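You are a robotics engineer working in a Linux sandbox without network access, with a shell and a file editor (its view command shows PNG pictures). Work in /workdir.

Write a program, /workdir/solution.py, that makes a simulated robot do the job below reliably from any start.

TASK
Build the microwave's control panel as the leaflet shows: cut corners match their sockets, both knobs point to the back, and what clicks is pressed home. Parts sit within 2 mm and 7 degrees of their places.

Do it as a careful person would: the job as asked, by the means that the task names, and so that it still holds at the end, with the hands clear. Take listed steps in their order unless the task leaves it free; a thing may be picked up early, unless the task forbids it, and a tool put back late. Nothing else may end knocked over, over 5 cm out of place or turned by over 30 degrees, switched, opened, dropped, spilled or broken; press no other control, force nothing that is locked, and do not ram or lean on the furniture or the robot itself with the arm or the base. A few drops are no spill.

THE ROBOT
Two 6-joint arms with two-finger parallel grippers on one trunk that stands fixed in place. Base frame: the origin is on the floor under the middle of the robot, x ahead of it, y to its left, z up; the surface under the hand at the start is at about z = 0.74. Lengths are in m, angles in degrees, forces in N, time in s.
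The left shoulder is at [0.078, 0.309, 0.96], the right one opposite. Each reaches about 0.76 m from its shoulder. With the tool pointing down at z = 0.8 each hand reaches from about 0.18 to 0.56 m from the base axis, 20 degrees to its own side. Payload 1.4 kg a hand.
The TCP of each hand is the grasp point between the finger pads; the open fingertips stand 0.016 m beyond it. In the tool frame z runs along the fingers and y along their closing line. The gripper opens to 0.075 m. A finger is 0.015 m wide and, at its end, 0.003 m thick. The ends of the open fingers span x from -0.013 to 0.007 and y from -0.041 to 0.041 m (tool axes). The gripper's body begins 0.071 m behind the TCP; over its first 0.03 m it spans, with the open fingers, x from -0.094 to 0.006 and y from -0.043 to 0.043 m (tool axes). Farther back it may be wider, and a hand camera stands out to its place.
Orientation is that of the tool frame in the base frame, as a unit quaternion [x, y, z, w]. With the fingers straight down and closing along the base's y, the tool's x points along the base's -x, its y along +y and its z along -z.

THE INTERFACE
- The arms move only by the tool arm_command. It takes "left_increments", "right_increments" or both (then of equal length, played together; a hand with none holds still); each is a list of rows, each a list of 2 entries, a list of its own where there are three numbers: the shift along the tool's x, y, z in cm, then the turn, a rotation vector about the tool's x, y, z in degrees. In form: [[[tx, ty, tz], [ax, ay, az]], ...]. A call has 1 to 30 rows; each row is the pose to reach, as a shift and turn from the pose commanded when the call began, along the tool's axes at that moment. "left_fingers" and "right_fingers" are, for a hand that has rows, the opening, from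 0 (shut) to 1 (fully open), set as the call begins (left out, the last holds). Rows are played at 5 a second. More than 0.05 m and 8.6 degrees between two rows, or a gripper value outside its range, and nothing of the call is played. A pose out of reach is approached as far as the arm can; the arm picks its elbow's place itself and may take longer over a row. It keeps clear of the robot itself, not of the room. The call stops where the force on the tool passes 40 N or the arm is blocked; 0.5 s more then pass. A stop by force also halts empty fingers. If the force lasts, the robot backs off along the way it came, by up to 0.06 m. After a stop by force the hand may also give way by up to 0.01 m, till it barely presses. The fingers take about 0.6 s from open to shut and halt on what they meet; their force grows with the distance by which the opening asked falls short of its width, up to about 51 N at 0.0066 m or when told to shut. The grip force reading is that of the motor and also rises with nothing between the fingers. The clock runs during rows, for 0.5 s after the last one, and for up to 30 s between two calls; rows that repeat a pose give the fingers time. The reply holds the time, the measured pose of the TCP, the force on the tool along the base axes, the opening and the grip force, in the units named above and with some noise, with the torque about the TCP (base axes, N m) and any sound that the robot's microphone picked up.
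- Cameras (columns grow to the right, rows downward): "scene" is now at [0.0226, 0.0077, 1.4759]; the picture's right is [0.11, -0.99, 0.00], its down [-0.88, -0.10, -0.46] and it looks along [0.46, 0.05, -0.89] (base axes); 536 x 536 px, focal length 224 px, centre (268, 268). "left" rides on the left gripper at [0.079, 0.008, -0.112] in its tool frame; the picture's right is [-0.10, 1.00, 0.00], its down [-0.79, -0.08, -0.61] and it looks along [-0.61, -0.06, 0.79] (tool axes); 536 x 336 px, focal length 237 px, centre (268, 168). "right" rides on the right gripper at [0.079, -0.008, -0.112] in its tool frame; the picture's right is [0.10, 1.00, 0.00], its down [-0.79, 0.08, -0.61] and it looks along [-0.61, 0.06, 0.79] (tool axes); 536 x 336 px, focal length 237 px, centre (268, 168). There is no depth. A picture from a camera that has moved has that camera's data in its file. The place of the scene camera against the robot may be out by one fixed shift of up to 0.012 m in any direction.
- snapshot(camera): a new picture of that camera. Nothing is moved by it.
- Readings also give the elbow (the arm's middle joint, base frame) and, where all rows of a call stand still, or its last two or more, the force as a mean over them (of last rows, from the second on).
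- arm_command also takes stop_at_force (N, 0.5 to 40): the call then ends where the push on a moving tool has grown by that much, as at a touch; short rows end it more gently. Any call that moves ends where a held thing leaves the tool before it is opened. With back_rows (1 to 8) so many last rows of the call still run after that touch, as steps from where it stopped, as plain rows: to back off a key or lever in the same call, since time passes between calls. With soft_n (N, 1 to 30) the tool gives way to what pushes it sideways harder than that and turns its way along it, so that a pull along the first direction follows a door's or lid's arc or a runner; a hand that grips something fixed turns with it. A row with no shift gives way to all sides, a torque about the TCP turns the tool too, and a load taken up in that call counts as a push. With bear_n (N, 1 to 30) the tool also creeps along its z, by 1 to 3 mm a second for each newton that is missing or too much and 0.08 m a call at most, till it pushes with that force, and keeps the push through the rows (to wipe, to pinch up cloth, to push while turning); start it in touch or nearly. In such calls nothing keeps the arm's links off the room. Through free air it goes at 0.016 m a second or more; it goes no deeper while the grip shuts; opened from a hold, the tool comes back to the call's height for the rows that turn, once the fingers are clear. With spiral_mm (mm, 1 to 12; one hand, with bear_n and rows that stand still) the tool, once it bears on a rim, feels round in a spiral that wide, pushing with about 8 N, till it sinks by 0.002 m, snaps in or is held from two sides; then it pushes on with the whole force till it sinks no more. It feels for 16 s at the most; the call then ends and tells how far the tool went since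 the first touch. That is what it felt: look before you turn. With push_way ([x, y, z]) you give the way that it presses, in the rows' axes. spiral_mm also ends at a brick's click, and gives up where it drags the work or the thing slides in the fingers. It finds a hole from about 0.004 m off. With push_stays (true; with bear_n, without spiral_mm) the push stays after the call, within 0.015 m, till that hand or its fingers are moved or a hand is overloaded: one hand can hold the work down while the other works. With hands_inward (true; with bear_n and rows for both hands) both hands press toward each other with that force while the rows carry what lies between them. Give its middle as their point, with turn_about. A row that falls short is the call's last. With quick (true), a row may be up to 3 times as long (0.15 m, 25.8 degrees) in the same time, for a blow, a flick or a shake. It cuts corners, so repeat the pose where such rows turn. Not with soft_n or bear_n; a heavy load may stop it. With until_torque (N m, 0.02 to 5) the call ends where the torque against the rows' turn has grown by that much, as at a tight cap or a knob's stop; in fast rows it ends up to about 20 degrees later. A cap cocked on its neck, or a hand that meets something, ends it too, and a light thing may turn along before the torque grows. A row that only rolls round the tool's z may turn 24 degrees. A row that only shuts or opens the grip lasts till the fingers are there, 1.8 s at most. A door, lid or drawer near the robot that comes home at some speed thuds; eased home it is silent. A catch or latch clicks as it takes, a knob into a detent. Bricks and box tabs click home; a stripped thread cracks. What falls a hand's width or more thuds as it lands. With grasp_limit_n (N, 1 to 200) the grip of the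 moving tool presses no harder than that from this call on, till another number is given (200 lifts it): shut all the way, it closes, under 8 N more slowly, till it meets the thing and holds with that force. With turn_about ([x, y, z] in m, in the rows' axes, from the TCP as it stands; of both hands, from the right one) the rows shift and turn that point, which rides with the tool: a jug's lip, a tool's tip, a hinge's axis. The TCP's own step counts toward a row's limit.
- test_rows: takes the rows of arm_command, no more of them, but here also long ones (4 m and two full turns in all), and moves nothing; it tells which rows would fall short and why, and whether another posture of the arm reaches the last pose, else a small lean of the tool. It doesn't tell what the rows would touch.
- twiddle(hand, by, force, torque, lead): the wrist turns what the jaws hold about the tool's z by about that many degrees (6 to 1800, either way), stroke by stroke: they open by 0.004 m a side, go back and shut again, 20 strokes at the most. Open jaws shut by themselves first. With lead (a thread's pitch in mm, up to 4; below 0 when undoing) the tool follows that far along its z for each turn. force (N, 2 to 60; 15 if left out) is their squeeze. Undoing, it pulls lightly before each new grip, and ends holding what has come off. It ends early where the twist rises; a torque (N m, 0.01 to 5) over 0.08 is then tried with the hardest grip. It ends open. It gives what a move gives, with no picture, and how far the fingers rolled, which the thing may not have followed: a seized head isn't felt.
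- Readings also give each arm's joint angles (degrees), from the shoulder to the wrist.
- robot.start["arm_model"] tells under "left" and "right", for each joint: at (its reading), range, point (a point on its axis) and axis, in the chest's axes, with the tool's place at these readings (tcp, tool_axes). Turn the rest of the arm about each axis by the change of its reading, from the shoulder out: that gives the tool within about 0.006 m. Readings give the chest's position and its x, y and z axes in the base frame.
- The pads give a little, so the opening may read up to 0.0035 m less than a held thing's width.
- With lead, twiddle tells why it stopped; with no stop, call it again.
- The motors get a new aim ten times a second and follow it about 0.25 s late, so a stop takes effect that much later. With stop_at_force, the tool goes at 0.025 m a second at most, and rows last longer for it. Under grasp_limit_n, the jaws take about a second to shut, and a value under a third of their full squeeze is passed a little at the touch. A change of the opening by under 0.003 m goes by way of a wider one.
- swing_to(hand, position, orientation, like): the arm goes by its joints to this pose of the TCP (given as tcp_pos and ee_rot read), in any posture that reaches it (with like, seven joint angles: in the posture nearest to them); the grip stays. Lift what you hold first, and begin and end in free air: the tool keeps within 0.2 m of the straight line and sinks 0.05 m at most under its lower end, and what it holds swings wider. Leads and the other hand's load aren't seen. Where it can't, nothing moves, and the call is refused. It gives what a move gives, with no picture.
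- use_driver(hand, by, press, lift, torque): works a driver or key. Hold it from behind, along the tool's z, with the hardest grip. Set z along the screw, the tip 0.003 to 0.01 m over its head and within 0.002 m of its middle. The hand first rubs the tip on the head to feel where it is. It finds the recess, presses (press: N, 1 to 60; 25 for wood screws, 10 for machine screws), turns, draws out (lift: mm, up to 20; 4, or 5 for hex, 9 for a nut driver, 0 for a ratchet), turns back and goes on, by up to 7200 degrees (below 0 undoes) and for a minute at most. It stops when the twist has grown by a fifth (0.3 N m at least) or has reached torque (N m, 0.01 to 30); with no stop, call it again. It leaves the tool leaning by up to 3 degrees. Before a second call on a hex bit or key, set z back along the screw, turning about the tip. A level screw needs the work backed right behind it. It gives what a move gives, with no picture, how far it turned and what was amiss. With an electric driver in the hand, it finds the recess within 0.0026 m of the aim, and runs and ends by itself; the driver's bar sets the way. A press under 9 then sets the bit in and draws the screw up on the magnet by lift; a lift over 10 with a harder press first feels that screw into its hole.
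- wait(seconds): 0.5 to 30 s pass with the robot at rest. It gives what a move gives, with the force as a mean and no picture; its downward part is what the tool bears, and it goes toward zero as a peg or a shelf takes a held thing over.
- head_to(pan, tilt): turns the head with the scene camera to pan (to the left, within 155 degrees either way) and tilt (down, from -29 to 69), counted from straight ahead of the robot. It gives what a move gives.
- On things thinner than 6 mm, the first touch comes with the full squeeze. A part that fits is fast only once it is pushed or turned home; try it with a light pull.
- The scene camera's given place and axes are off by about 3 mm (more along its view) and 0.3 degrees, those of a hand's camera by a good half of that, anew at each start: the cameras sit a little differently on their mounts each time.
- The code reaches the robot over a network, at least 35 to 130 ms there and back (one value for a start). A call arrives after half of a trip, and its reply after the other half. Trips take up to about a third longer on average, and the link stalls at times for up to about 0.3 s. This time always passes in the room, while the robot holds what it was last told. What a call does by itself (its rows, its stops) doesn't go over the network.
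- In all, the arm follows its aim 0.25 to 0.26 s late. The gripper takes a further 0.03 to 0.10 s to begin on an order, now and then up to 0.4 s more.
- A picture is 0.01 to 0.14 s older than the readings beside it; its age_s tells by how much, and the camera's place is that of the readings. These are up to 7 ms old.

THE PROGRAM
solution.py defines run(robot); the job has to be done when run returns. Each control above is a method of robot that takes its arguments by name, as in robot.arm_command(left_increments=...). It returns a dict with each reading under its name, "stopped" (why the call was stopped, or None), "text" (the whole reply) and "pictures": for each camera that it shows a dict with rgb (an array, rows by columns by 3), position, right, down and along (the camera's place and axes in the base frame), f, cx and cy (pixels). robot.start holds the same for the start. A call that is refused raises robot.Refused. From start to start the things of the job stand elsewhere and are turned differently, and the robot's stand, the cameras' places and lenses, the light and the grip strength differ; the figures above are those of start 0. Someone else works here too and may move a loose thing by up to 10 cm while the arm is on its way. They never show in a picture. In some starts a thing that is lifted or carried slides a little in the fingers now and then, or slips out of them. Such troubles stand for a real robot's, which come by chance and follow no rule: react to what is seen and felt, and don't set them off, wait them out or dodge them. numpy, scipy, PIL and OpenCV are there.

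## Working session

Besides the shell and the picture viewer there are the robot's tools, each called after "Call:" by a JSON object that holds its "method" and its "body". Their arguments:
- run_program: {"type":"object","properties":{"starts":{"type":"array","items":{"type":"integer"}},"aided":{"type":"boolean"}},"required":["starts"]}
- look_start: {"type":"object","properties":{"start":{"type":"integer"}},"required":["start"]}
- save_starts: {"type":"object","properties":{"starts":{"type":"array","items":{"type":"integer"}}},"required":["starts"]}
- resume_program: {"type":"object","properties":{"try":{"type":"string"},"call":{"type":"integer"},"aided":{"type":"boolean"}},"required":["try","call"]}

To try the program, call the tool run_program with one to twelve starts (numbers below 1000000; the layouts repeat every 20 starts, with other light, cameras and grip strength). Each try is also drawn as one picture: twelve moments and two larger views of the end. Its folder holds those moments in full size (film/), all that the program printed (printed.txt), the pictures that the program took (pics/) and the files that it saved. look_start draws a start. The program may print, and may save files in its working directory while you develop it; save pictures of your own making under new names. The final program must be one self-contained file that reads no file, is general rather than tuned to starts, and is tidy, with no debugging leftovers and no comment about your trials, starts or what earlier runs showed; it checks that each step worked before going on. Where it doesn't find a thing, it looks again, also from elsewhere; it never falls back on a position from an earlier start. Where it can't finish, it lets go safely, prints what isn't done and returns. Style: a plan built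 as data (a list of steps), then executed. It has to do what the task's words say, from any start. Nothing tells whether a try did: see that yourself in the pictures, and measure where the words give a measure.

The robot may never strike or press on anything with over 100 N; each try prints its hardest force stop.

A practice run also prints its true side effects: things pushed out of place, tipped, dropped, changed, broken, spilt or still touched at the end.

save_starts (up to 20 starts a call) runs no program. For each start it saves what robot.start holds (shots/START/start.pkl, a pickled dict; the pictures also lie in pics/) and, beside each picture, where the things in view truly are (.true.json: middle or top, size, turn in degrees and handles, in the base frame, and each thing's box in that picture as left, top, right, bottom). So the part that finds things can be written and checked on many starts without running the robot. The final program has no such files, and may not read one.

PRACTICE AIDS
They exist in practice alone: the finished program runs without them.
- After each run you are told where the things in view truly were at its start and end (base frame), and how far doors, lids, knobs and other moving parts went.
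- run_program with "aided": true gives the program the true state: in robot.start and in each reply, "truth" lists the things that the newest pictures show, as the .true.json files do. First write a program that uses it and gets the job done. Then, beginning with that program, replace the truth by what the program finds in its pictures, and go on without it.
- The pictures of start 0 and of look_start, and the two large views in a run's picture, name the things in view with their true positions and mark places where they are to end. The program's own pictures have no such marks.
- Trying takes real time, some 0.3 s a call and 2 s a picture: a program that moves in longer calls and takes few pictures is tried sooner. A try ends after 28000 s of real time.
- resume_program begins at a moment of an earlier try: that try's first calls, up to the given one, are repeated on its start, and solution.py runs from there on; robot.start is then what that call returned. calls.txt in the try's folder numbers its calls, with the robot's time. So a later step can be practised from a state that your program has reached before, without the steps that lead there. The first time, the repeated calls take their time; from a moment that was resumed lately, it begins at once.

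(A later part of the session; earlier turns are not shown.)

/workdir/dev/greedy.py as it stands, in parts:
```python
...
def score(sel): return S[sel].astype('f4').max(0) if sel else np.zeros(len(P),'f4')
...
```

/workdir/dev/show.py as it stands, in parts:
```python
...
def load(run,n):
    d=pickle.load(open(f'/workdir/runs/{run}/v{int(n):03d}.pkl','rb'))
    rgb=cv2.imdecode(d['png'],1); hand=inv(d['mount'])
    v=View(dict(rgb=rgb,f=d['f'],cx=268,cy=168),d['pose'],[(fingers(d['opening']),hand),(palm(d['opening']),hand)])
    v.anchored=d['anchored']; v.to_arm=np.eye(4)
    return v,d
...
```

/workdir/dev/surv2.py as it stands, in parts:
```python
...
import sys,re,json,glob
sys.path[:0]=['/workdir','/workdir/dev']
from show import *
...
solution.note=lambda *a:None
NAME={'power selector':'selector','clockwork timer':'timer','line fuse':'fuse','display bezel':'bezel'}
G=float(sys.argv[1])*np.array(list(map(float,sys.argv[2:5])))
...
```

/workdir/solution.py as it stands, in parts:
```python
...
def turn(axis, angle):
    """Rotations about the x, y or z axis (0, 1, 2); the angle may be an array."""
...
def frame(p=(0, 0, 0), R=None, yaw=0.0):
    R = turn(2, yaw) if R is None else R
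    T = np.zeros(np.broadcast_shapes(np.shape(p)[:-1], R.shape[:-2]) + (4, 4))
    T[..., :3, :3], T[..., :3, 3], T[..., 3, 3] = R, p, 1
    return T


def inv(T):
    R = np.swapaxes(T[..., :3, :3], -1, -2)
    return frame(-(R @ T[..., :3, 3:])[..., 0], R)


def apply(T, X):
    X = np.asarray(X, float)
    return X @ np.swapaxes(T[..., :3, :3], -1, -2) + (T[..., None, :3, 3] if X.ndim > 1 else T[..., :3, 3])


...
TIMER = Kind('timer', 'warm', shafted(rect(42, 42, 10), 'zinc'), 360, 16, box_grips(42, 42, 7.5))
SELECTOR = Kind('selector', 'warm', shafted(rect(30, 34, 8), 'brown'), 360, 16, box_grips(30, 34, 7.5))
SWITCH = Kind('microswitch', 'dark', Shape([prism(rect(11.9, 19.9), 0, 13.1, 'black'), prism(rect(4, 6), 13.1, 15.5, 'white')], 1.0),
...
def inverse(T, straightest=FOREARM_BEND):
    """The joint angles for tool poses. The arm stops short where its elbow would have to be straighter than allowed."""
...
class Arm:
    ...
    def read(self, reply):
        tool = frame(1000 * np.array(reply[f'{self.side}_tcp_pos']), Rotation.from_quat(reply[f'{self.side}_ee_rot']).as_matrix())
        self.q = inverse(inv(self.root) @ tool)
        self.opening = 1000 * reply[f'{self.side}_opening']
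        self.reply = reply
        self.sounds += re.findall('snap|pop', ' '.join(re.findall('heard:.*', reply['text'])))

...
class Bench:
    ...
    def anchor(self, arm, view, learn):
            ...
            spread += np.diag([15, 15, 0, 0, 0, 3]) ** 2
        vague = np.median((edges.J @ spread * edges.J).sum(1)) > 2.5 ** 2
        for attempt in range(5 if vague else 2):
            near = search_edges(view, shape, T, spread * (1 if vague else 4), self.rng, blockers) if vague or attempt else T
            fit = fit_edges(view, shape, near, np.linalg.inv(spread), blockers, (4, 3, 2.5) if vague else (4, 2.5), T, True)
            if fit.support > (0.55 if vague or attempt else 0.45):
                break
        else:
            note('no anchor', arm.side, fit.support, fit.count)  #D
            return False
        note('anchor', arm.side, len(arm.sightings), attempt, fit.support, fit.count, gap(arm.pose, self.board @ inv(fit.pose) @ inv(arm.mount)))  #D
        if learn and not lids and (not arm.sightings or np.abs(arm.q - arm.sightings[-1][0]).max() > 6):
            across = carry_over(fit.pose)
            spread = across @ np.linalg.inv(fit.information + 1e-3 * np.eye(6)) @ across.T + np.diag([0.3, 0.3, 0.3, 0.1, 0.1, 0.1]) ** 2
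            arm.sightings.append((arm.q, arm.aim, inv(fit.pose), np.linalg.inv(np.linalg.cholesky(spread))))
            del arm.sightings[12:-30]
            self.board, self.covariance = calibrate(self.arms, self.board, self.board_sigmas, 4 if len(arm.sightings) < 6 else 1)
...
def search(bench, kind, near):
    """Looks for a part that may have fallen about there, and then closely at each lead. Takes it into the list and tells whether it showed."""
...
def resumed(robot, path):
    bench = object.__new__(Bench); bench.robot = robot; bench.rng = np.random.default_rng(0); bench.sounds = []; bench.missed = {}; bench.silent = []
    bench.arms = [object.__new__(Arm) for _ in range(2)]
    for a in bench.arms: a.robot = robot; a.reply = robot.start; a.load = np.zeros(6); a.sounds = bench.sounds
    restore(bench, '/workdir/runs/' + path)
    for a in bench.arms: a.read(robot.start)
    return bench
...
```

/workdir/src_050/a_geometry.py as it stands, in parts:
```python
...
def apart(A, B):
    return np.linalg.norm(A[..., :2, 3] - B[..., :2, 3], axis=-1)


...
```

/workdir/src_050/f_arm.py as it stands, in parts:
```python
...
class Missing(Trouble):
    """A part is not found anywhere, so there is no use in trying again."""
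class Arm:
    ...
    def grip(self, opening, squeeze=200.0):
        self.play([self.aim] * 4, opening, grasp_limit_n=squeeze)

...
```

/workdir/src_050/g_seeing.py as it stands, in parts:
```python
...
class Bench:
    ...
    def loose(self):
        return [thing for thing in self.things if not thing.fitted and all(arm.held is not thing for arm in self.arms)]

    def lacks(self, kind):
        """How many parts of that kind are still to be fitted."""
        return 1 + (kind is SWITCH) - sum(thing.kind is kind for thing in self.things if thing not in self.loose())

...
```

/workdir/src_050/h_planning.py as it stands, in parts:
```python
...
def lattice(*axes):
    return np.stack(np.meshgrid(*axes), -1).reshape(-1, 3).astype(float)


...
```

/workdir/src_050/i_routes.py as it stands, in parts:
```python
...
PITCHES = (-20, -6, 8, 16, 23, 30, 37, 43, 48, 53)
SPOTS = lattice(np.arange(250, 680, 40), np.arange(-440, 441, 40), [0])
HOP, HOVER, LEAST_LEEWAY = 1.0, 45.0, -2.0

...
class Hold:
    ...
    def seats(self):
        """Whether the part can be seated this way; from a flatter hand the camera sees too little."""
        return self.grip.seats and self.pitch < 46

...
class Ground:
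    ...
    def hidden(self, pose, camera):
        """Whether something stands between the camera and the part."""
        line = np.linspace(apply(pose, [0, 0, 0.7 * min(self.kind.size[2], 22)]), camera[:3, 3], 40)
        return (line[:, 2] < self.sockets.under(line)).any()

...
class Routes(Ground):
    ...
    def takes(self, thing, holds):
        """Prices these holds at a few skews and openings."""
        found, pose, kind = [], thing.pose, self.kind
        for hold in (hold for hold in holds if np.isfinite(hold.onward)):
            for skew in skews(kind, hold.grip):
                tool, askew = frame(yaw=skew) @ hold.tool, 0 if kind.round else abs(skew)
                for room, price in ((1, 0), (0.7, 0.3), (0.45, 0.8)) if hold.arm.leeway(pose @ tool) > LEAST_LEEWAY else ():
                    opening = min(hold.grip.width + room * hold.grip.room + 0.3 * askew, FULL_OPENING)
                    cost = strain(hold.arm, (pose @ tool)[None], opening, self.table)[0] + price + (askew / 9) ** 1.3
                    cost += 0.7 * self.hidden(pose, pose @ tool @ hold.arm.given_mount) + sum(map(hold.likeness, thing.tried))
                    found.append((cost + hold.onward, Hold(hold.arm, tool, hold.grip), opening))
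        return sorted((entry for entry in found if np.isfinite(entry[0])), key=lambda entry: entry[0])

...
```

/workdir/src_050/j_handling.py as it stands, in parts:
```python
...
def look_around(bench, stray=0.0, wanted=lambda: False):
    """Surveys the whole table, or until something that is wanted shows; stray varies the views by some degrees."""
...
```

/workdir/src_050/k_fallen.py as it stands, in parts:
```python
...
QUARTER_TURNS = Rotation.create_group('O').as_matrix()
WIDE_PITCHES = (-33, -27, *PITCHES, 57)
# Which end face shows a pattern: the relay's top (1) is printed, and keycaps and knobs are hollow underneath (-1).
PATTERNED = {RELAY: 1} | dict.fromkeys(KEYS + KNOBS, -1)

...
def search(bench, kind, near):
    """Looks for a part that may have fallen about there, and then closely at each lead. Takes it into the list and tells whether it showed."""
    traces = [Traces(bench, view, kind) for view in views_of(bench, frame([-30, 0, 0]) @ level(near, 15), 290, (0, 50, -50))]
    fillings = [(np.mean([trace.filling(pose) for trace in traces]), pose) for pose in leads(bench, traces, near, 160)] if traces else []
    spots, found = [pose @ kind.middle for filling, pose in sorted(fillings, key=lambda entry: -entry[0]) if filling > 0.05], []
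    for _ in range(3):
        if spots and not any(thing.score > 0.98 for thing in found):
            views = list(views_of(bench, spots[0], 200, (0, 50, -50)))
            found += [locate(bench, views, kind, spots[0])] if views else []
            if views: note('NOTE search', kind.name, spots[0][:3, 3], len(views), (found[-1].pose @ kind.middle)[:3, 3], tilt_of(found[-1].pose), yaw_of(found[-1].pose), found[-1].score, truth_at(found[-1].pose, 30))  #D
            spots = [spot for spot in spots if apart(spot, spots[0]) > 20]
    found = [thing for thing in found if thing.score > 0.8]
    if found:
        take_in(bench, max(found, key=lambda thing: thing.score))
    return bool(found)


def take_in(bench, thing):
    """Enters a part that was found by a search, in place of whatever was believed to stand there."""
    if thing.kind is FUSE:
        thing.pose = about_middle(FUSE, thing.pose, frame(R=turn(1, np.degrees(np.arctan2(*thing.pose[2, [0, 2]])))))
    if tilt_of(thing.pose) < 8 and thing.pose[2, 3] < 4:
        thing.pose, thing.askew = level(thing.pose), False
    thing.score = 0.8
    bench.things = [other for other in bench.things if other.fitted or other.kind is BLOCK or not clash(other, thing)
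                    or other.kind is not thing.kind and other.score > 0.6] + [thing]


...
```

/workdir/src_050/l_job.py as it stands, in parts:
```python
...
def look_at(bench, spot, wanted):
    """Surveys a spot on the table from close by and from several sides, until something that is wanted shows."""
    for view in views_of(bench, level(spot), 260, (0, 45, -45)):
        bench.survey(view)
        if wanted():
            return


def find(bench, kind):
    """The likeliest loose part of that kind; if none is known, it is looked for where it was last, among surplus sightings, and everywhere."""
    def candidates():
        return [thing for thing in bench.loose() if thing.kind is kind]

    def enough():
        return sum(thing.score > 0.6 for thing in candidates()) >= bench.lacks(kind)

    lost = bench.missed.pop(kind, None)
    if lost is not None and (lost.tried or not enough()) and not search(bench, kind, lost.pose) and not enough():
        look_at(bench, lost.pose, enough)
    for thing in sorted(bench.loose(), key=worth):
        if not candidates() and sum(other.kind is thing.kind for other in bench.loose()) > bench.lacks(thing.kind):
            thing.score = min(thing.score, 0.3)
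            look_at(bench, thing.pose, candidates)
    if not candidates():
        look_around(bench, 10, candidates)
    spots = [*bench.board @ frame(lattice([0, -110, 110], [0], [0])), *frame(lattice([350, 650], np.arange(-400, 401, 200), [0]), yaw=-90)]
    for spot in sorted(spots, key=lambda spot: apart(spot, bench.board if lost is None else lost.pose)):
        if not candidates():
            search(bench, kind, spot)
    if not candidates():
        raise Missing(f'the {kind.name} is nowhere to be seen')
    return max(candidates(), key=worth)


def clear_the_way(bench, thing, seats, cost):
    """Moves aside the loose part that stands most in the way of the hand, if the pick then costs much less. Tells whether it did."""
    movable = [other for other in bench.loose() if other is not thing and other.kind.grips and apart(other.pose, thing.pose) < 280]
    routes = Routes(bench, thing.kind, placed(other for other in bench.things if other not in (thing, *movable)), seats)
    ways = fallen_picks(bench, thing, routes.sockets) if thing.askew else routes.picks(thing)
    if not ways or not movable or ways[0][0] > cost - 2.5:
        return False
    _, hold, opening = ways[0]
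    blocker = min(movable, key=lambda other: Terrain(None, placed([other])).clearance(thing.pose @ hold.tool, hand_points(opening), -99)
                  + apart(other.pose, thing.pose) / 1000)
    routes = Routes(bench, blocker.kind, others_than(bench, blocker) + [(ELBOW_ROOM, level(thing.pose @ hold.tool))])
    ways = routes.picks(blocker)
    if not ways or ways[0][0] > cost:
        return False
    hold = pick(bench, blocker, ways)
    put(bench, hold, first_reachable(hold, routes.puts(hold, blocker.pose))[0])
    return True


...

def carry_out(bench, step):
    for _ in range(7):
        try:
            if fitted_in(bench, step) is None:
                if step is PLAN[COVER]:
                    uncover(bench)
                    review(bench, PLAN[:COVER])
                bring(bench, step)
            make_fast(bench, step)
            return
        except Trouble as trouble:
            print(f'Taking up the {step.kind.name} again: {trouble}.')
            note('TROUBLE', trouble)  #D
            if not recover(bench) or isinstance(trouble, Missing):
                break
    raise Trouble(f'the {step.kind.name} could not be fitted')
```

```bash
cd /workdir && cat > /tmp/w2.py <<'E'
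import re,glob,collections,pickle,json,sys
sys.path[:0]=['/workdir','/workdir/dev']
from solution import *
NAME={'power selector':'selector','clockwork timer':'timer','line fuse':'fuse','display bezel':'bezel'}
for f in sorted(glob.glob('runs/04[89]_*/log.txt')+glob.glob('runs/05*/log.txt')+glob.glob('runs/046_*9/log.txt'),key=lambda f:int(f.split('start')[1][:-8])%20):
    L=open(f).read().split('\n'); s=int(f.split('start')[1][:-8])
    if s%20 not in (9,18,0,17,16) and not (s%20==19 and '05' in f[:8]): continue
    T=[t for g in glob.glob(f'shots/{s%20}/pics/*.true.json') for t in json.load(open(g))['things']]
    for i,l in enumerate(L):
        m=re.search(r'v(\d+) PICK ([a-z ]+) \[(.*?)\] .* cost (\S+) .*pitch (\S+) heading (\S+)',l)
        if m and float(m[5])>44:
            B=pickle.load(open(f[:-7]+f'v{int(m[1]):03d}.pkl','rb'))['board']
            xy=np.array(list(map(float,m[3].split())))
            if xy[0]<600: continue
            best=None
            for t in T:
                if NAME.get(t['name'],t['name'])==m[2]:
                    by={9:-20,18:80,0:-20,17:-20,16:-70,19:-20}[s%20]; bx=555 if s%20==19 else 505
                    c=apply(B@inv(frame([bx,by,16.6],yaw=-90)),np.r_[np.array(t['centre'][:2])*1000,0])[:2]
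                    if best is None or np.linalg.norm(c-xy)<np.linalg.norm(best-xy): best=c
            if best is None or np.linalg.norm(best-xy)>40: continue
            h=turn(2,float(m[6]))[:2,0]; out=[]
            for x in L[i+1:]:
                if re.search(' PUT| SEAT|TROUBLE|set down',x): out.append('!'+x.split()[-1] if 'TROUBLE' in x else 'ok'); break
                if ' anchor' in x and 'no anchor' not in x: out.append('A')
                k=re.search(r'inspect \[(.*?)\] \S+ (\S+)',x)
                if k: p=np.array(list(map(float,k[1].split()))); out.append(f'insp {(p[:2]-best)@h:.0f} z{p[2]:.1f} s{k[2]}')
                k=re.search(r'track .*\] (\S+) z (\S+)',x)
                if k: out.append(f'z{k[2]}')
            print(f[5:-8].replace('start',''),m[2][:7],f'p{float(m[5]):.0f} known {(xy-best)@h:.0f}',*out)
E
python3 /tmp/w2.py
```

```text
048_160 stop ke p51 known -0 insp 1 z3.3 s0.83 z2.88 z3.18 ok
048_160 bezel p53 known 4 insp 2 z2.8 s0.84 z3.40 z3.21 ok
050_220 stop ke p51 known 2 insp 1 z2.8 s0.82 z3.13 z4.23 ok
050_220 bezel p53 known 4 insp 2 z2.8 s0.83 z2.43 z2.40 ok
048_169 large k p56 known 4 insp 8 z3.7 s0.85 z3.42 !there
048_169 large k p56 known 10 insp 9 z3.8 s0.85 z3.38 z3.51 z3.60 z1.82 ok
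051_249 large k p56 known 6 insp 7 z3.4 s0.85 z3.76 z2.43 !there
051_249 large k p58 known 10 insp 8 z4.4 s0.86 z3.41 z3.38 ok
050_229 large k p56 known 6 insp 7 z3.4 s0.86 z4.22 z3.38 ok
046_129 large k p56 known 2 insp 6 z2.8 s0.85 z2.23 z1.73 !there
046_129 large k p56 known 7 insp 8 z2.9 s0.86 z2.13 !there
046_129 large k p56 known 8 insp 10 z3.1 s0.85 z3.50 !there
046_129 large k p58 known 10 insp 9 z3.5 s0.85 z1.67 z1.73 z1.82 ok
046_109 large k p54 known 1 insp 7 z0.7 s0.83 z-0.32 !there
046_109 large k p56 known 7 insp 6 z1.0 s0.83 z0.36 z-0.23 ok
046_89 large k p56 known 3 insp 7 z3.2 s0.84 z3.06 z2.75 !there
046_89 large k p56 known 8 insp 10 z4.0 s0.85 z2.05 !there
046_89 large k p56 known 11 insp 8 z3.2 s0.85 z1.78 z1.20 ok
046_49 large k p56 known 6 insp 8 z3.2 s0.85 z2.58 z2.07 ok
048_156 microsw p48 known 4 insp 8 z0.9 s0.82 z3.23 z3.34 ok
051_236 microsw p48 known 5 insp 7 z0.8 s0.70 z1.13 z2.20 ok
048_157 microsw p50 known 3 insp 8 z1.0 s0.74 z3.17 z3.21 z2.86 z2.66 ok
049_177 microsw p53 known 4 insp 5 z2.1 s0.84 z2.75 z2.82 ok
051_237 microsw p53 known 1 insp 8 z-0.2 s0.78 z0.36 z1.48 z2.25 ok
051_259 display p58 known 2 insp -0 z2.2 s0.70 z0.68 z1.42 ok
051_259 door pl p55 known 1 insp 2 z3.3 s0.84 z3.24 z3.95 z4.10 ok
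051_239 display p58 known 6 insp 10 z2.4 s0.64 z3.28 z4.68 z4.54 ok
051_239 door pl p57 known 9 insp 3 z2.1 s0.82 z2.97 z2.96 ok
```

```bash
cd /workdir && cat > /tmp/w2.py <<'E'
import re,glob,collections
C=collections.defaultdict(list)
for f in sorted(glob.glob('runs/0[345]*/log.txt')):
    if f[5:8] in ('043','044','047'): continue
    L=open(f).read().split('\n')
    for i,l in enumerate(L):
        m=re.search(r'PICK fascia \[(.*?)\] .* cost (\S+) width (\S+).*pitch (\S+)',l)
        if m:
            n=next((x for x in L[i+1:] if re.search('  down|CHECKPOINT|TROUBLE',x)),'')
            C[m[3]].append(('!'+f[5:8]+'_'+f.split('start')[1][:-8]+':'+'_'.join(n.split('TROUBLE')[1].split()[2:5]) if 'TROUBLE' in n else '.'))
for k in sorted(C): print(k,len(C[k]),*[c for c in C[k] if c!='.'])
E
python3 /tmp/w2.py; sed -n 424,428p runs/051_start238/calls.txt | cut -c1-200; grep -c . runs/051_start238/calls.txt;  grep -h -A12 "PICK fascia.*width 24" runs/04[689]*/log.txt runs/05*/log.txt | grep "in hand" | cut -c1-90 | head
```

```text
24.20 68 !040_110:arm_was_stopped: !049_168:is_not_where !049_178:is_not_where !051_238:is_not_where !051_238:slipped_out
34.80 8
58 92 !030_27:is_not_where !045_134:arm_was_stopped: !049_164:arm_was_stopped: !049_174:is_not_where !049_174:arm_was_stopped: !049_174:arm_was_stopped: !051_235:arm_was_stopped:
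424 544.8 s snapshot
425 546.4 s arm_command
426 547.5 s wait
427 547.5 s snapshot
428 549.5 s test_rows
524
c694 v178   in hand [0.26 -0.18 0.14 -0.04 -0.07 0.02] 0.80 opening 22.80
c697 v179   in hand [0.06 0.18 -0.05 0.11 -0.01 0.05] 0.86 opening 22.80
c408 v109   in hand [0.41 0.76 0.86 0.08 -0.30 0.18] 0.79 opening 22.60
c411 v110   in hand [0.04 -0.02 -0.10 0.02 0.00 0.02] 0.85 opening 22.60
c662 v176   in hand [-0.14 -0.82 -0.50 -0.01 -0.12 0.29] 0.80 opening 22.80
c665 v177   in hand [-0.03 -0.06 -0.01 0.02 0.01 0.00] 0.85 opening 22.80
c615 v160   in hand [0.22 -0.12 0.55 -0.06 -0.21 0.04] 0.83 opening 22.50
c614 v165   in hand [0.35 -0.96 0.53 0.06 -0.19 -0.26] 0.79 opening 22.40
c617 v166   in hand [0.04 0.04 -0.03 0.11 0.00 0.04] 0.82 opening 22.40
c717 v175   in hand [0.06 -0.71 -0.61 0.10 -0.16 0.32] 0.67 opening 22.70
```

```bash
cd /workdir && python3 - <<'E'
import sys; sys.path.insert(0,'/workdir/dev'); from ed import *
s=open('/workdir/src/l_job.py').read()
a=s.index('def find(bench, kind):'); b=s.index('def clear_the_way(')
s=s[:a]+'''def look_for(bench, lost):
    """Looks for a part that is still needed about where it was last. It has been moved or, if it was handled, it may have fallen."""
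    def enough():
        return len(bench.known(lost.kind, 0.6)) >= bench.lacks(lost.kind)

    if lost.kind.grips and bench.lacks(lost.kind) and (lost.tried or not enough()):
        if not search(bench, lost.kind, lost.pose) and not enough():
            look_at(bench, lost.pose, enough)


def find(bench, kind):
    """The likeliest loose part of that kind. If none is known for sure, it is looked for among surplus sightings and then everywhere.

    Whatever has gone missing is looked for first, as it may now lie in the way.
    """
    def sure():
        return bench.known(kind, DOUBTFUL)

    last = bench.missed[kind].pose if kind in bench.missed else bench.board
    for other in list(bench.missed):
        look_for(bench, bench.missed.pop(other))
    for thing in sorted(bench.loose(), key=worth):
        if not sure() and len(bench.known(thing.kind)) > bench.lacks(thing.kind):
            thing.score = min(thing.score, 0.3)
            look_at(bench, thing.pose, sure)
    if not sure():
        look_around(bench, 10, sure)
    spots = [*bench.board @ frame(lattice([0, -110, 110], [0], [0])), *frame(lattice([350, 650], np.arange(-400, 401, 200), [0]), yaw=-90)]
    for spot in sorted(spots, key=lambda spot: apart(spot, last)):
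        if not sure():
            search(bench, kind, spot)
    if not bench.known(kind):
        raise Missing(f'the {kind.name} is nowhere to be seen')
    return max(sure() or bench.known(kind), key=worth)


'''+s[b:]
open('/workdir/src/l_job.py','w').write(s)
sub('l_job.py',"""def carry_out(bench, step):
    for _ in range(7):""","""def carry_out(bench, step):
    for _ in range(12):""")
sub('g_seeing.py',"""    def lacks(self, kind):""","""    def known(self, kind, score=0.0):
        \"\"\"The loose things of that kind that were seen with more than that score.\"\"\"
        return [thing for thing in self.loose() if thing.kind is kind and thing.score > score]

    def lacks(self, kind):""")
sub('k_fallen.py',"""WIDE_PITCHES = (-33, -27, *PITCHES, 57)
""","""WIDE_PITCHES = (-33, -27, *PITCHES, 57)
DOUBTFUL = 0.4
""")
sub('k_fallen.py',"Takes it into the list and tells whether it showed.","Takes it into the list and tells whether it showed for sure.")
sub('k_fallen.py',"""    return bool(found)
""","""    return bool(found) and bench.things[-1].score > DOUBTFUL
""")
sub('k_fallen.py',"""    found = [thing for thing in found if thing.score > 0.8]
    if found:
        take_in(bench, max(found, key=lambda thing: thing.score))
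    return bool(found) and bench.things[-1].score > DOUBTFUL
""","""    best = max(found, key=lambda thing: thing.score, default=None)
    if best is None or best.score < 0.8:
        return False
    take_in(bench, best)
    return best.score > DOUBTFUL
""")
sub('k_fallen.py',"""in place of whatever was believed to stand there.\"\"\"""","""in place of whatever was believed to stand there.

    A weak find on top of other things may be no more than their edges.
    \"\"\"""")
sub('k_fallen.py',"""    thing.score = 0.8
""","""    on_top = apply(thing.pose, thing.kind.shape.corners)[:, 2].min() > 6
    thing.score = DOUBTFUL * thing.score if on_top and thing.score < 0.95 else 0.8
""")
sub('i_routes.py',"cost += 0.7 * self.hidden(pose, pose @ tool @ hold.arm.given_mount) + sum(map(hold.likeness, thing.tried))",
"cost += (0.7 if hold.pitch < FLAT else 3) * self.hidden(pose, pose @ tool @ hold.arm.given_mount)\n                    cost += sum(map(hold.likeness, thing.tried))")
sub('i_routes.py',"return self.grip.seats and self.pitch < 46","return self.grip.seats and self.pitch < FLAT")
sub('i_routes.py',"HOP, HOVER, LEAST_LEEWAY = 1.0, 45.0, -2.0","HOP, HOVER, FLAT, LEAST_LEEWAY = 1.0, 45.0, 46.0, -2.0")
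E
./build.sh dev/x_full.py; sed -n 36,70p dev/dbg.py; cat dev/gain.py | head -50; ls runs/051_start238/ck*
```

```text
def checkpoint(bench):
    pickle.dump(state_of(bench), open(f"ck{DBG['calls']:04d}.pk", 'wb')); note('CHECKPOINT')
def restore(bench, path):
    s = pickle.load(open(path, 'rb')); K = {k.name: k for k in KINDS}
    bench.board, bench.board_sigmas, bench.covariance = s['board'], s['board_sigmas'], s['covariance']
    bench.things = [Thing(K[n], *rest) for n, *rest in s['things']]
    for a, d, h in zip(bench.arms, s['arms'], s['held']): a.__dict__.update(d); a.held = None if h is None else bench.things[h]
    DBG['calls'], DBG['views'] = s['calls'], s['views']
    return s

def resumed(robot, path):
    bench = object.__new__(Bench); bench.robot = robot; bench.rng = np.random.default_rng(0); bench.sounds = []; bench.missed = {}; bench.silent = []
    bench.arms = [object.__new__(Arm) for _ in range(2)]
    for a in bench.arms: a.robot = robot; a.reply = robot.start; a.load = np.zeros(6); a.sounds = bench.sounds
    restore(bench, '/workdir/runs/' + path)
    for a in bench.arms: a.read(robot.start)
    return bench
def trace_move(arm, before, aims, path, moved, learn):
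    with open('moves.pk', 'ab') as f: pickle.dump(dict(side=arm.side, before=before, aims=aims, goal=path[-1], q=arm.q, joints=arm.joints, way=arm.way, moved=moved, learn=learn, call=DBG['calls'], held=arm.held is not None), f)
def truth_at(goal, r=14):
    return [(t['name'][-6:], np.array(t['centre']) * 1000, np.array(t['foot_top_z']) * 1000, t['yaw'], t['tilt']) for t in DBG['last'] if apart(frame(np.array(t['centre']) * 1000), goal) < r]
HOOK = None
from fart import *
import glob,time
done=set()
for d in sorted(glob.glob('/workdir/runs/04[05]_start*'))+sorted(glob.glob('/workdir/runs/03*_start*')):
    run=d.split('/')[-1]; lay=int(run.split('start')[1])%20
    cks=sorted(f for f in os.listdir(d) if f.startswith('ck'))
    if lay in done or not cks: continue
    try: b=load(run,cks[0][:-3])
    except Exception as e: continue
    done.add(lay)
    for t in b.loose():
        if not t.kind.grips or t.score<0.6: continue
        step=next(s for s in PLAN if s.kind is t.kind); i=PLAN.index(step)
        later=[o for o in b.things if o is not t and (o.kind is BLOCK or o.kind in [s.kind for s in PLAN[i:]])]
        if not any(apart(o.pose,t.pose)<200 for o in later) or t.pose[0,3]<560: continue
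        w=Routes(b,t.kind,placed(later),step.seats(b.board)).picks(t); c=w[0][0] if w else np.inf
        if c>2.5:
            w2=Routes(b,t.kind,placed(o for o in later if o.kind is BLOCK),step.seats(b.board)).picks(t)
            print(lay,t.kind.name,t.pose[:2,3].round(),'cost %.1f'%c,'skew %.0f p%.0f'%(w[0][1].skew,w[0][1].pitch) if w else '','free %.1f'%(w2[0][0] if w2 else np.inf),flush=True)
print(sorted(done))
runs/051_start238/ck0136.pk
runs/051_start238/ck0211.pk
runs/051_start238/ck0239.pk
runs/051_start238/ck0269.pk
runs/051_start238/ck0299.pk
runs/051_start238/ck0363.pk
runs/051_start238/ck0397.pk
```

```bash
cd /workdir/dev && sed -i "s#sorted(glob.glob('/workdir/runs/04\[05\]_start\*'))+sorted(glob.glob('/workdir/runs/03\*_start\*'))#sorted(glob.glob('/workdir/runs/05[01]_start*'))+sorted(glob.glob('/workdir/runs/04[89]_start1[57]8'))#; s/if lay in done or/if (lay in done and lay!=18) or/" gain.py && time python3 gain.py
```

```text
0 stop keycap [688.  -4.] cost 6.6 skew 0 p51 free 6.6
5 stop keycap [ 708. -173.] cost 3.7 skew 10 p48 free 3.7
6 fuse [656. 368.] cost inf  free 1.3
10 stop keycap [ 707. -193.] cost 2.9 skew 0 p53 free 2.9
15 microswitch [ 611. -194.] cost 5.4 skew 32 p30 free 5.4
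16 microswitch [ 718. -311.] cost 3.6 skew 10 p48 free 3.6
17 microswitch [ 735. -167.] cost 6.1 skew 10 p49 free 3.2
18 microswitch [672.  10.] cost 6.2 skew 20 p48 free 6.2
18 microswitch [672.   9.] cost 4.7 skew 10 p48 free 4.7
18 microswitch [672.   9.] cost 4.7 skew 10 p48 free 4.7
[0, 1, 2, 3, 4, 5, 6, 7, 8, 9, 10, 11, 12, 13, 14, 15, 16, 17, 18, 19]
real	0m45.681s
user	0m45.601s
sys	0m0.165s
```

```bash
cd /workdir && cat > /tmp/w3.py <<'E'
import re,glob,collections,pickle,json,sys
sys.path[:0]=['/workdir','/workdir/dev']
from solution import *
R=[]
for f in sorted(glob.glob('runs/04[689]_*/log.txt')+glob.glob('runs/05*/log.txt')):
    L=open(f).read().split('\n')
    for i,l in enumerate(L):
        m=re.search(r'v(\d+) PICK ([a-z ]+) \[(.*?)\] \S+ (\w+) cost (\S+) .*pitch (\S+) heading (\S+)',l)
        if m and m[2] not in ('fuse','microswitch','buzzer'):
            z=None
            for x in L[i+1:]:
                if 'TROUBLE' in x: z=None; break
                if 'gripped' in x: break
                k=re.search(r'v(\d+) +track .*\] (\S+) z (\S+)',x)
                if k: z=float(k[3]); v=int(k[1])
            if z is None or abs(z)>6: continue
            d=pickle.load(open(f[:-7]+f'v{v:03d}.pkl','rb'))
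            T=d['pose']@inv(d['mount']); q=inverse(inv(frame([58,309*(1 if m[4]=='left' else -1),220]))@T)
            R.append((q[2],float(m[6]),z,q[1:4].sum()))
R=np.array(R); print(len(R))
for e0,e1 in ((0,35),(35,45),(45,55),(55,70),(70,90),(90,120),(120,180)):
    print(e0,e1,end=': ')
    for p0,p1 in ((-40,12),(12,26),(26,40),(40,46),(46,70)):
        s=R[(R[:,0]>=e0)&(R[:,0]<e1)&(R[:,1]>=p0)&(R[:,1]<p1),2]
        print(f'{s.mean():5.1f}±{s.std():.1f}({len(s):3d})' if len(s) else ' '*14,end=' ')
    print()
E
python3 /tmp/w3.py; python3 - <<'E'
import pickle
s=pickle.load(open('/workdir/runs/051_start238/ck0397.pk','rb')); print([a['root'][:3,3] for a in s['arms']])
E
```

```text
715
0 35:                  0.7±0.1(  2)   2.1±0.8(  4)   2.6±0.7(  3)   2.8±1.3( 14) 
35 45:                  0.2±0.7( 27)   0.9±0.7( 12)   2.9±1.5(  8)   3.1±0.7( 16) 
45 55:   1.1±0.1(  2)   0.5±1.0( 79)   0.6±1.1( 48)   2.5±1.1(  4)   4.3±0.6(  5) 
55 70:  -0.1±0.7(  5)   0.1±0.7( 68)   0.7±0.9( 43)   2.0±0.5(  9)                
70 90:   0.0±0.6(  7)  -0.3±0.7( 70)   0.1±0.8( 34)   2.3±0.3(  2)                
90 120:  -0.9±0.4( 10)  -0.8±0.7(116)  -0.7±1.1( 41)  -0.5±0.9( 17)                
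120 180:  -1.0±0.4( 13)  -1.0±0.7( 45)  -1.5±1.1(  9)  -1.4±0.5(  2)                
[array([ 59.96 , 299.988, 960.   ]), array([  59.84 , -300.012,  960.   ])]
```

```bash
cd /workdir && sed -i 's/R.append((q\[2\],float(m\[6\]),z,q\[1:4\].sum()))/R.append((np.hypot(T[0,3]-60,abs(T[1,3]-(300 if m[4]=="left" else -300))),float(m[6]),z))/; s/for e0,e1 in .*/for e0,e1 in ((0,300),(300,400),(400,500),(500,550),(550,600),(600,640),(640,680),(680,720),(720,900)):/' /tmp/w3.py && python3 /tmp/w3.py; grep -n "to_arm\|\.anchored" src/*.py | cut -c1-150
```

```text
715
0 300:  -1.1±0.5( 13)  -1.2±0.7( 23)  -1.5±1.2(  8)                               
300 400:  -0.8±0.2( 10)  -0.9±0.6( 91)  -1.0±1.0( 21)  -1.5±0.5(  3)                
400 500:  -0.0±0.6( 12)  -0.4±0.8(144)  -0.5±0.8( 38)  -0.5±0.9( 10)                
500 550:   1.1±0.1(  2)   0.3±0.9(110)   0.4±0.8( 43)   0.5±1.1(  8)                
550 600:                  0.7±1.0( 39)   0.9±0.9( 65)   1.9±0.5( 11)                
600 640:                                 1.2±1.3( 16)   2.5±1.1(  4)                
640 680:                                                3.1±1.3(  9)   4.0±0.8(  8) 
680 720:                                                               2.9±1.0( 27) 
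720 900:                                                                            
src/g_seeing.py:222:        view.anchored = anchor and self.board is not None and self.anchor(arm, view, learn)
src/g_seeing.py:223:        view.to_arm = arm.pose @ arm.mount @ inv(view.pose)
src/j_handling.py:216:    doubt = along_sight(view.pose[:3, 3], thing.pose, 1.0 if view.anchored else 2.0) + spread(0.5, 0.5, 0.3, 0.6, 0.6, 2)
src/j_handling.py:217:    pose = first = view.to_arm @ thing.pose
src/j_handling.py:230:        thing.pose = frame(apply(inv(view.to_arm), fit.pose[:3, 3]), thing.pose[:3, :3])
src/j_handling.py:332:    down = view.to_arm @ spot @ inv(arm.in_hand)
src/j_handling.py:334:    note('  down', gap(view.to_arm @ spot, arm.pose @ arm.in_hand))  #D
src/j_handling.py:335:    let_go(bench, hold, level(inv(view.to_arm) @ arm.pose @ arm.in_hand))
src/k_seating.py:38:        return self.view.to_arm @ self.goal @ pose @ inv(self.arm.in_hand)
src/k_seating.py:43:        return inv(self.view.to_arm @ self.goal) @ self.arm.pose @ self.arm.in_hand
src/k_seating.py:51:        if earlier is not None and earlier.anchored and not self.view.anchored and not learn:
src/k_seating.py:52:            self.view.to_arm, self.view.anchored = earlier.to_arm, True
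src/k_seating.py:54:        note('  MISS', self.view.anchored, self.miss, truth_at(self.goal))  #D
src/k_seating.py:114:        squeeze = terrain.clearance(raised(inv(seating.view.to_arm) @ tool, 1), hand_points(arm.opening + 1.5)) < 0
src/k_seating.py:227:    tool, heard = bench.look(arm, learn=False).to_arm @ tools[i], len(bench.sounds)
src/k_seating.py:249:    tool = bench.look(arm, learn=False).to_arm @ tools[i]
```

```bash
cd /workdir && ls && sed -n 190,270p src/g_seeing.py
```

```text
build.sh
dev
final.sh
final_041.py
log.txt
pics
runs
shots
solution.py
src
src_024
src_027
src_028
src_029
src_030
src_031
src_034
src_040
src_041
src_045
src_046
src_048
src_049
src_050
start0
        """The loose things of that kind that were seen with more than that score."""
        return [thing for thing in self.loose() if thing.kind is kind and thing.score > score]

    def lacks(self, kind):
        """How many parts of that kind are still to be fitted."""
        return 1 + (kind is SWITCH) - sum(thing.kind is kind for thing in self.things if thing not in self.loose())

    def forget(self, thing, near):
        """Strikes a thing off the list, noting where to look for it."""
        self.things.remove(thing)
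        self.missed[thing.kind] = replace(thing, pose=near)

    def place_of(self, thing):
        return next((arm.pose @ arm.in_hand for arm in self.arms if arm.held is thing), thing.pose)

    def in_the_way(self, view, things):
        return [(thing.kind.shape, inv(view.pose) @ self.place_of(thing)) for thing in things]

    def around(self, view, thing):
        """What may hide some of a thing in that view: the board and the thing's neighbours."""
        place = self.place_of(thing)
        others = [other for other in self.things if other is not thing and other.kind is not BLOCK
                  and apart(self.place_of(other), place) < 90 + other.kind.size[0] / 2]
        return self.in_the_way(view, others) + [(shape, inv(view.pose) @ self.board) for shape in (BOARD, CLIPS) if apart(place, self.board) < 200]

    def look(self, arm, anchor=True, learn=True):
        """A picture from that arm's camera, posed by the board where it shows and else by the arm's readings."""
        picture = arm.picture()
        hand = inv(arm.mount)
        view = View(picture, arm.pose @ arm.mount, [(fingers(arm.opening), hand), (palm(arm.opening), hand)])
        if self.board is None:
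            self.board = self.spot_board(view)
        view.anchored = anchor and self.board is not None and self.anchor(arm, view, learn)
        view.to_arm = arm.pose @ arm.mount @ inv(view.pose)
        if not any(other.sightings for other in self.arms):
            self.board = None
        trace_view(self, arm, view)  #D
        return view

    def find_mount(self, arm):
        """Corrects the camera's given place on the hand by where it sees the fingers."""
        picture = arm.picture()
        hand, shape = inv(arm.given_mount), fingers(arm.opening, 1.5)
        view = View(picture, arm.pose @ arm.given_mount, [(palm(arm.opening), hand)])
        prior = carry_over(hand).T @ knowledge(1.5, 1.5, 3, 0.2, 0.2, 0.2) @ carry_over(hand)
        near = search_edges(view, shape, hand, np.linalg.inv(prior), self.rng)
        fit = fit_edges(view, shape, near, prior, reaches=(5, 3, 2.5), expected=hand, by_paint=True)
        note('mount', arm.side, gap(arm.given_mount, inv(fit.pose)), fit.support)  #D
        if fit.support > 0.55:
            arm.given_mount = inv(fit.pose)
        return fit.support > 0.55

    @staticmethod
    def spot_board(view):
        """A first guess at the board's place, from a green patch of its size."""
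        green = cv2.morphologyEx((view.tone[..., 2] > 0.3).astype('u1'), cv2.MORPH_CLOSE, np.ones((7, 7), 'u1'))
        for contour in sorted(cv2.findContours(green, cv2.RETR_EXTERNAL, cv2.CHAIN_APPROX_NONE)[0], key=cv2.contourArea)[:-4:-1]:
            (x, y), sides, angle = cv2.minAreaRect(view.ground(contour[:, 0], BOARD_TOP)[:, :2].astype('f4'))
            if 260 < max(sides) < 400 and 35 < min(sides) < 110:
                return frame([x, y, BOARD_TOP], yaw=wrap(angle + 90 * (sides[1] > sides[0]) + 90, 180) - 90)
        return None

    def doubt(self, arm):
        """The covariance of a nudge of the arm's camera, as its calibration has it."""
        first = len(ERROR_SIGMAS) * self.arms.index(arm)
        own = slice(first, first + len(ERROR_SIGMAS))
        spread = np.diag(ERROR_SIGMAS ** 2) if self.covariance is None else self.covariance[own, own]
        J = gap(arm.pose @ arm.mount, arm.camera_for(arm.q, arm.aim, arm.errors + 1e-3 * np.eye(len(ERROR_SIGMAS)))) / 1e-3
        return 2 * J.T @ spread @ J + np.diag([1, 1, 1, 0.25, 0.25, 0.25]) ** 2

    def anchor(self, arm, view, learn):
        T = inv(view.pose) @ self.board
        lids = [thing for thing in self.things if thing.fitted and thing.kind is FASCIA]
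        shape = PANEL if lids else BOARD
        blockers = self.in_the_way(view, [thing for thing in self.things if thing not in lids and apart(self.place_of(thing), self.board) < 260])
        edges = Edges(view, shape, T, view.blockers + blockers)
        if len(edges.uv) < 100 or np.median(edges.P[:, 2]) > 400:
            return False
        across = carry_over(inv(T))
        spread = across @ self.doubt(arm) @ across.T
        if not any(other.sightings for other in self.arms):
```

```bash
cd /workdir && cat src/a_geometry.py && grep -n "root" src/*.py | head -20 && sed -n 270,330p src/g_seeing.py
```

```text
"""Builds the microwave's control panel with two arms and their hand cameras.

Lengths are in mm and angles in degrees. The world frame is the base frame, lowered to the table top.
A pose is a 4 x 4 matrix. A part's frame has its origin under the part's middle; on the finished panel
its x runs from left to right and its y points to the back.
"""
import re
from contextlib import suppress
from dataclasses import dataclass, replace
from itertools import product

import cv2
import numpy as np
from scipy.spatial import ConvexHull
from scipy.spatial.transform import Rotation

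# ---------------------------------------------------------------- geometry

UP = np.array([0.0, 0.0, 1.0])


def rot(vector):
    return Rotation.from_rotvec(np.reshape(vector, (-1, 3)), degrees=True).as_matrix().reshape(np.shape(vector) + (3,))


def turn(axis, angle):
    """Rotations about the x, y or z axis (0, 1, 2); the angle may be an array."""
    angle = np.radians(angle)
    R = np.zeros(np.shape(angle) + (3, 3))
    i, j = (axis + 1) % 3, (axis + 2) % 3
    R[..., axis, axis] = 1
    R[..., i, i] = R[..., j, j] = np.cos(angle)
    R[..., j, i] = np.sin(angle)
    R[..., i, j] = -R[..., j, i]
    return R


def frame(p=(0, 0, 0), R=None, yaw=0.0):
    R = turn(2, yaw) if R is None else R
    T = np.zeros(np.broadcast_shapes(np.shape(p)[:-1], R.shape[:-2]) + (4, 4))
    T[..., :3, :3], T[..., :3, 3], T[..., 3, 3] = R, p, 1
    return T


def inv(T):
    R = np.swapaxes(T[..., :3, :3], -1, -2)
    return frame(-(R @ T[..., :3, 3:])[..., 0], R)


def apply(T, X):
    X = np.asarray(X, float)
    return X @ np.swapaxes(T[..., :3, :3], -1, -2) + (T[..., None, :3, 3] if X.ndim > 1 else T[..., :3, 3])


def nudge(d):
    """The pose for a shift and a rotation vector."""
    d = np.asarray(d, float)
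    return frame(d[..., :3], rot(d[..., 3:]))


def gap(A, B):
    """The shift and rotation vector from pose A to pose B, along A's axes."""
    D = inv(A) @ B
    vector = Rotation.from_matrix(D[..., :3, :3].reshape(-1, 3, 3)).as_rotvec(degrees=True)
    return np.concatenate([D[..., :3, 3], vector.reshape(D.shape[:-2] + (3,))], -1)


def carry_over(T):
    """The matrix that turns a small nudge of the frame T into the same motion as a nudge of its parent frame."""
    R = T[:3, :3]
    return np.block([[R, np.radians(np.cross(T[:3, 3], R.T).T)], [np.zeros((3, 3)), R]])


def raised(T, height):
    return frame(np.multiply.outer(height, UP)) @ T


def yaw_of(T):
    return np.degrees(np.arctan2(T[..., 1, 0], T[..., 0, 0]))


def tilt_of(T):
    return np.degrees(np.arccos(np.clip(T[..., 2, 2], -1, 1)))


def level(T, z=0.0):
    return frame([T[0, 3], T[1, 3], z], yaw=yaw_of(T))


def apart(A, B):
    return np.linalg.norm(A[..., :2, 3] - B[..., :2, 3], axis=-1)


def wrap(angle, period=360.0):
    return (angle + period / 2) % period - period / 2


def unit(v):
    return v / np.maximum(np.linalg.norm(v, axis=-1, keepdims=True), 1e-9)


def pointing(heading, pitch):
    """Tool axes with the fingers down, the camera looking along the heading and the fingers lifted toward it by the pitch."""
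    return turn(2, heading) @ turn(1, 180 - np.asarray(pitch, float))


src/c_parts.py:94:        tip, middle, root = (span(x0, x1, side * (opening / 2 + y0), side * (opening / 2 + y1))
src/c_parts.py:96:        solids += [prism(middle, -14, 16, 'black', tip), prism(root, -52, -14, 'black', middle)]
src/f_arm.py:9:# An arm's errors: joint offsets, shift and tilt of its root, nudge of its camera, backlash.
src/f_arm.py:40:        self.root = frame([first[0], first[1], second[2]])
src/f_arm.py:49:        self.given_mount = inv(self.root @ forward(self.q)) @ frame(1000 * np.array(picture['position']), axes)
src/f_arm.py:53:        self.q = inverse(inv(self.root) @ tool)
src/f_arm.py:69:        return raised(self.root, -TABLE_HEIGHT) @ nudge(tilt)
src/f_arm.py:104:        P = apply(self.root @ forward(joints - self.errors[:6]), HAND_BALLS[:, :3])
src/f_arm.py:106:        pillar = np.maximum(np.linalg.norm(P[..., :2] - self.root[:2, 3], axis=-1) - 60, P[..., 2] - self.root[2, 3] - 30)
src/f_arm.py:136:        T = self.root @ forward(self.q)
src/i_routes.py:50:    cramped = np.maximum(0, 230 - apart(T @ frame(-WRIST_TO_TCP), arm.root)) / 100 + np.maximum(0, 1.2 - room / 25)
src/j_handling.py:92:    arm = min(bench.arms, key=lambda arm: apart(arm.root, spot) + 0.5 * apart(arm.pose, spot))
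src/j_handling.py:94:    toward = np.degrees(np.arctan2(*(spot - arm.root)[1::-1, 3]))
        if not any(other.sightings for other in self.arms):
            spread = np.diag([12, 12, 15, 4, 4, 3]) ** 2
        elif not arm.sightings:
            spread += np.diag([15, 15, 0, 0, 0, 3]) ** 2
        vague = np.median((edges.J @ spread * edges.J).sum(1)) > 2.5 ** 2
        for attempt in range(5 if vague else 2):
            near = search_edges(view, shape, T, spread * (1 if vague else 4), self.rng, blockers) if vague or attempt else T
            fit = fit_edges(view, shape, near, np.linalg.inv(spread), blockers, (4, 3, 2.5) if vague else (4, 2.5), T, True)
            if fit.support > (0.55 if vague or attempt else 0.45):
                break
        else:
            note('no anchor', arm.side, fit.support, fit.count)  #D
            return False
        note('anchor', arm.side, len(arm.sightings), attempt, fit.support, fit.count, gap(arm.pose, self.board @ inv(fit.pose) @ inv(arm.mount)))  #D
        if learn and not lids and (not arm.sightings or np.abs(arm.q - arm.sightings[-1][0]).max() > 6):
            across = carry_over(fit.pose)
            spread = across @ np.linalg.inv(fit.information + 1e-3 * np.eye(6)) @ across.T + np.diag([0.3, 0.3, 0.3, 0.1, 0.1, 0.1]) ** 2
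            arm.sightings.append((arm.q, arm.aim, inv(fit.pose), np.linalg.inv(np.linalg.cholesky(spread))))
            del arm.sightings[12:-30]
            self.board, self.covariance = calibrate(self.arms, self.board, self.board_sigmas, 4 if len(arm.sightings) < 6 else 1)
        view.pose = self.board @ inv(fit.pose)
        return True

    def colours(self, view):
        busy = [thing for thing in self.things if thing not in self.loose()]
        T = inv(view.pose) @ self.board
        return Colours(view, [(BOARD, T), (BOLT_TABS, T)] + self.in_the_way(view, busy))

    def survey(self, view):
        """Brings the list of loose things up to date."""
        colours = self.colours(view)
        eye = view.pose[:3, 3]
        for thing in self.loose():
            if not self.lacks(thing.kind):
                thing.score = min(thing.score, 0.3)
            if np.linalg.norm(thing.pose[:3, 3] - eye) < 1.3 * max(thing.distance, 300):
                shown, filled = colours.agreement(thing.kind, thing.pose)
                if shown > (0.3 if thing.kind is FASCIA else 0.7) and filled < (0.6 if thing.kind is FASCIA else 0.2):
                    note('gone', thing.kind.name, thing.pose[:2, 3])  #D
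                    self.forget(thing, thing.pose)
        known, found = self.loose(), []
        for colour in colours.classes:
            for blob in colours.blobs(colour):
                spot = frame(view.ground(blob.mean(0), 10.0))
                distance = np.linalg.norm(spot[:3, 3] - eye)
                there = [thing for thing in known if covers(thing, spot, 8)]
                if distance > 560 or any(thing.score > 0.72 and thing.distance < 1.35 * distance for thing in there):
                    continue
                readings = [match(colours, kind, blob) for kind in KINDS if kind.colour == colour and self.lacks(kind)]
                best = max(filter(None, readings), key=lambda thing: thing.score, default=None)
                if best is not None and best.score > 0.42 and (np.abs(best.pose[:2, 3] - WORK_AREA.mean(0)) < np.ptp(WORK_AREA, axis=0) / 2 - 8).all():
                    note('  saw', best.kind.name, best.pose[:2, 3], yaw_of(best.pose), best.distance, [r.score for r in readings if r])  #D
                    found.append(best)
        found.sort(key=lambda thing: -thing.score * thing.kind.size[:2].prod() ** 0.2)
        kept = []
        for thing in found:
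            if not any(clash(thing, other) for other in kept) and self.enter(thing):
                kept.append(thing)
                if thing.kind is BLOCK:
                    kept += self.find_fuse(view, thing)
        return colours
```

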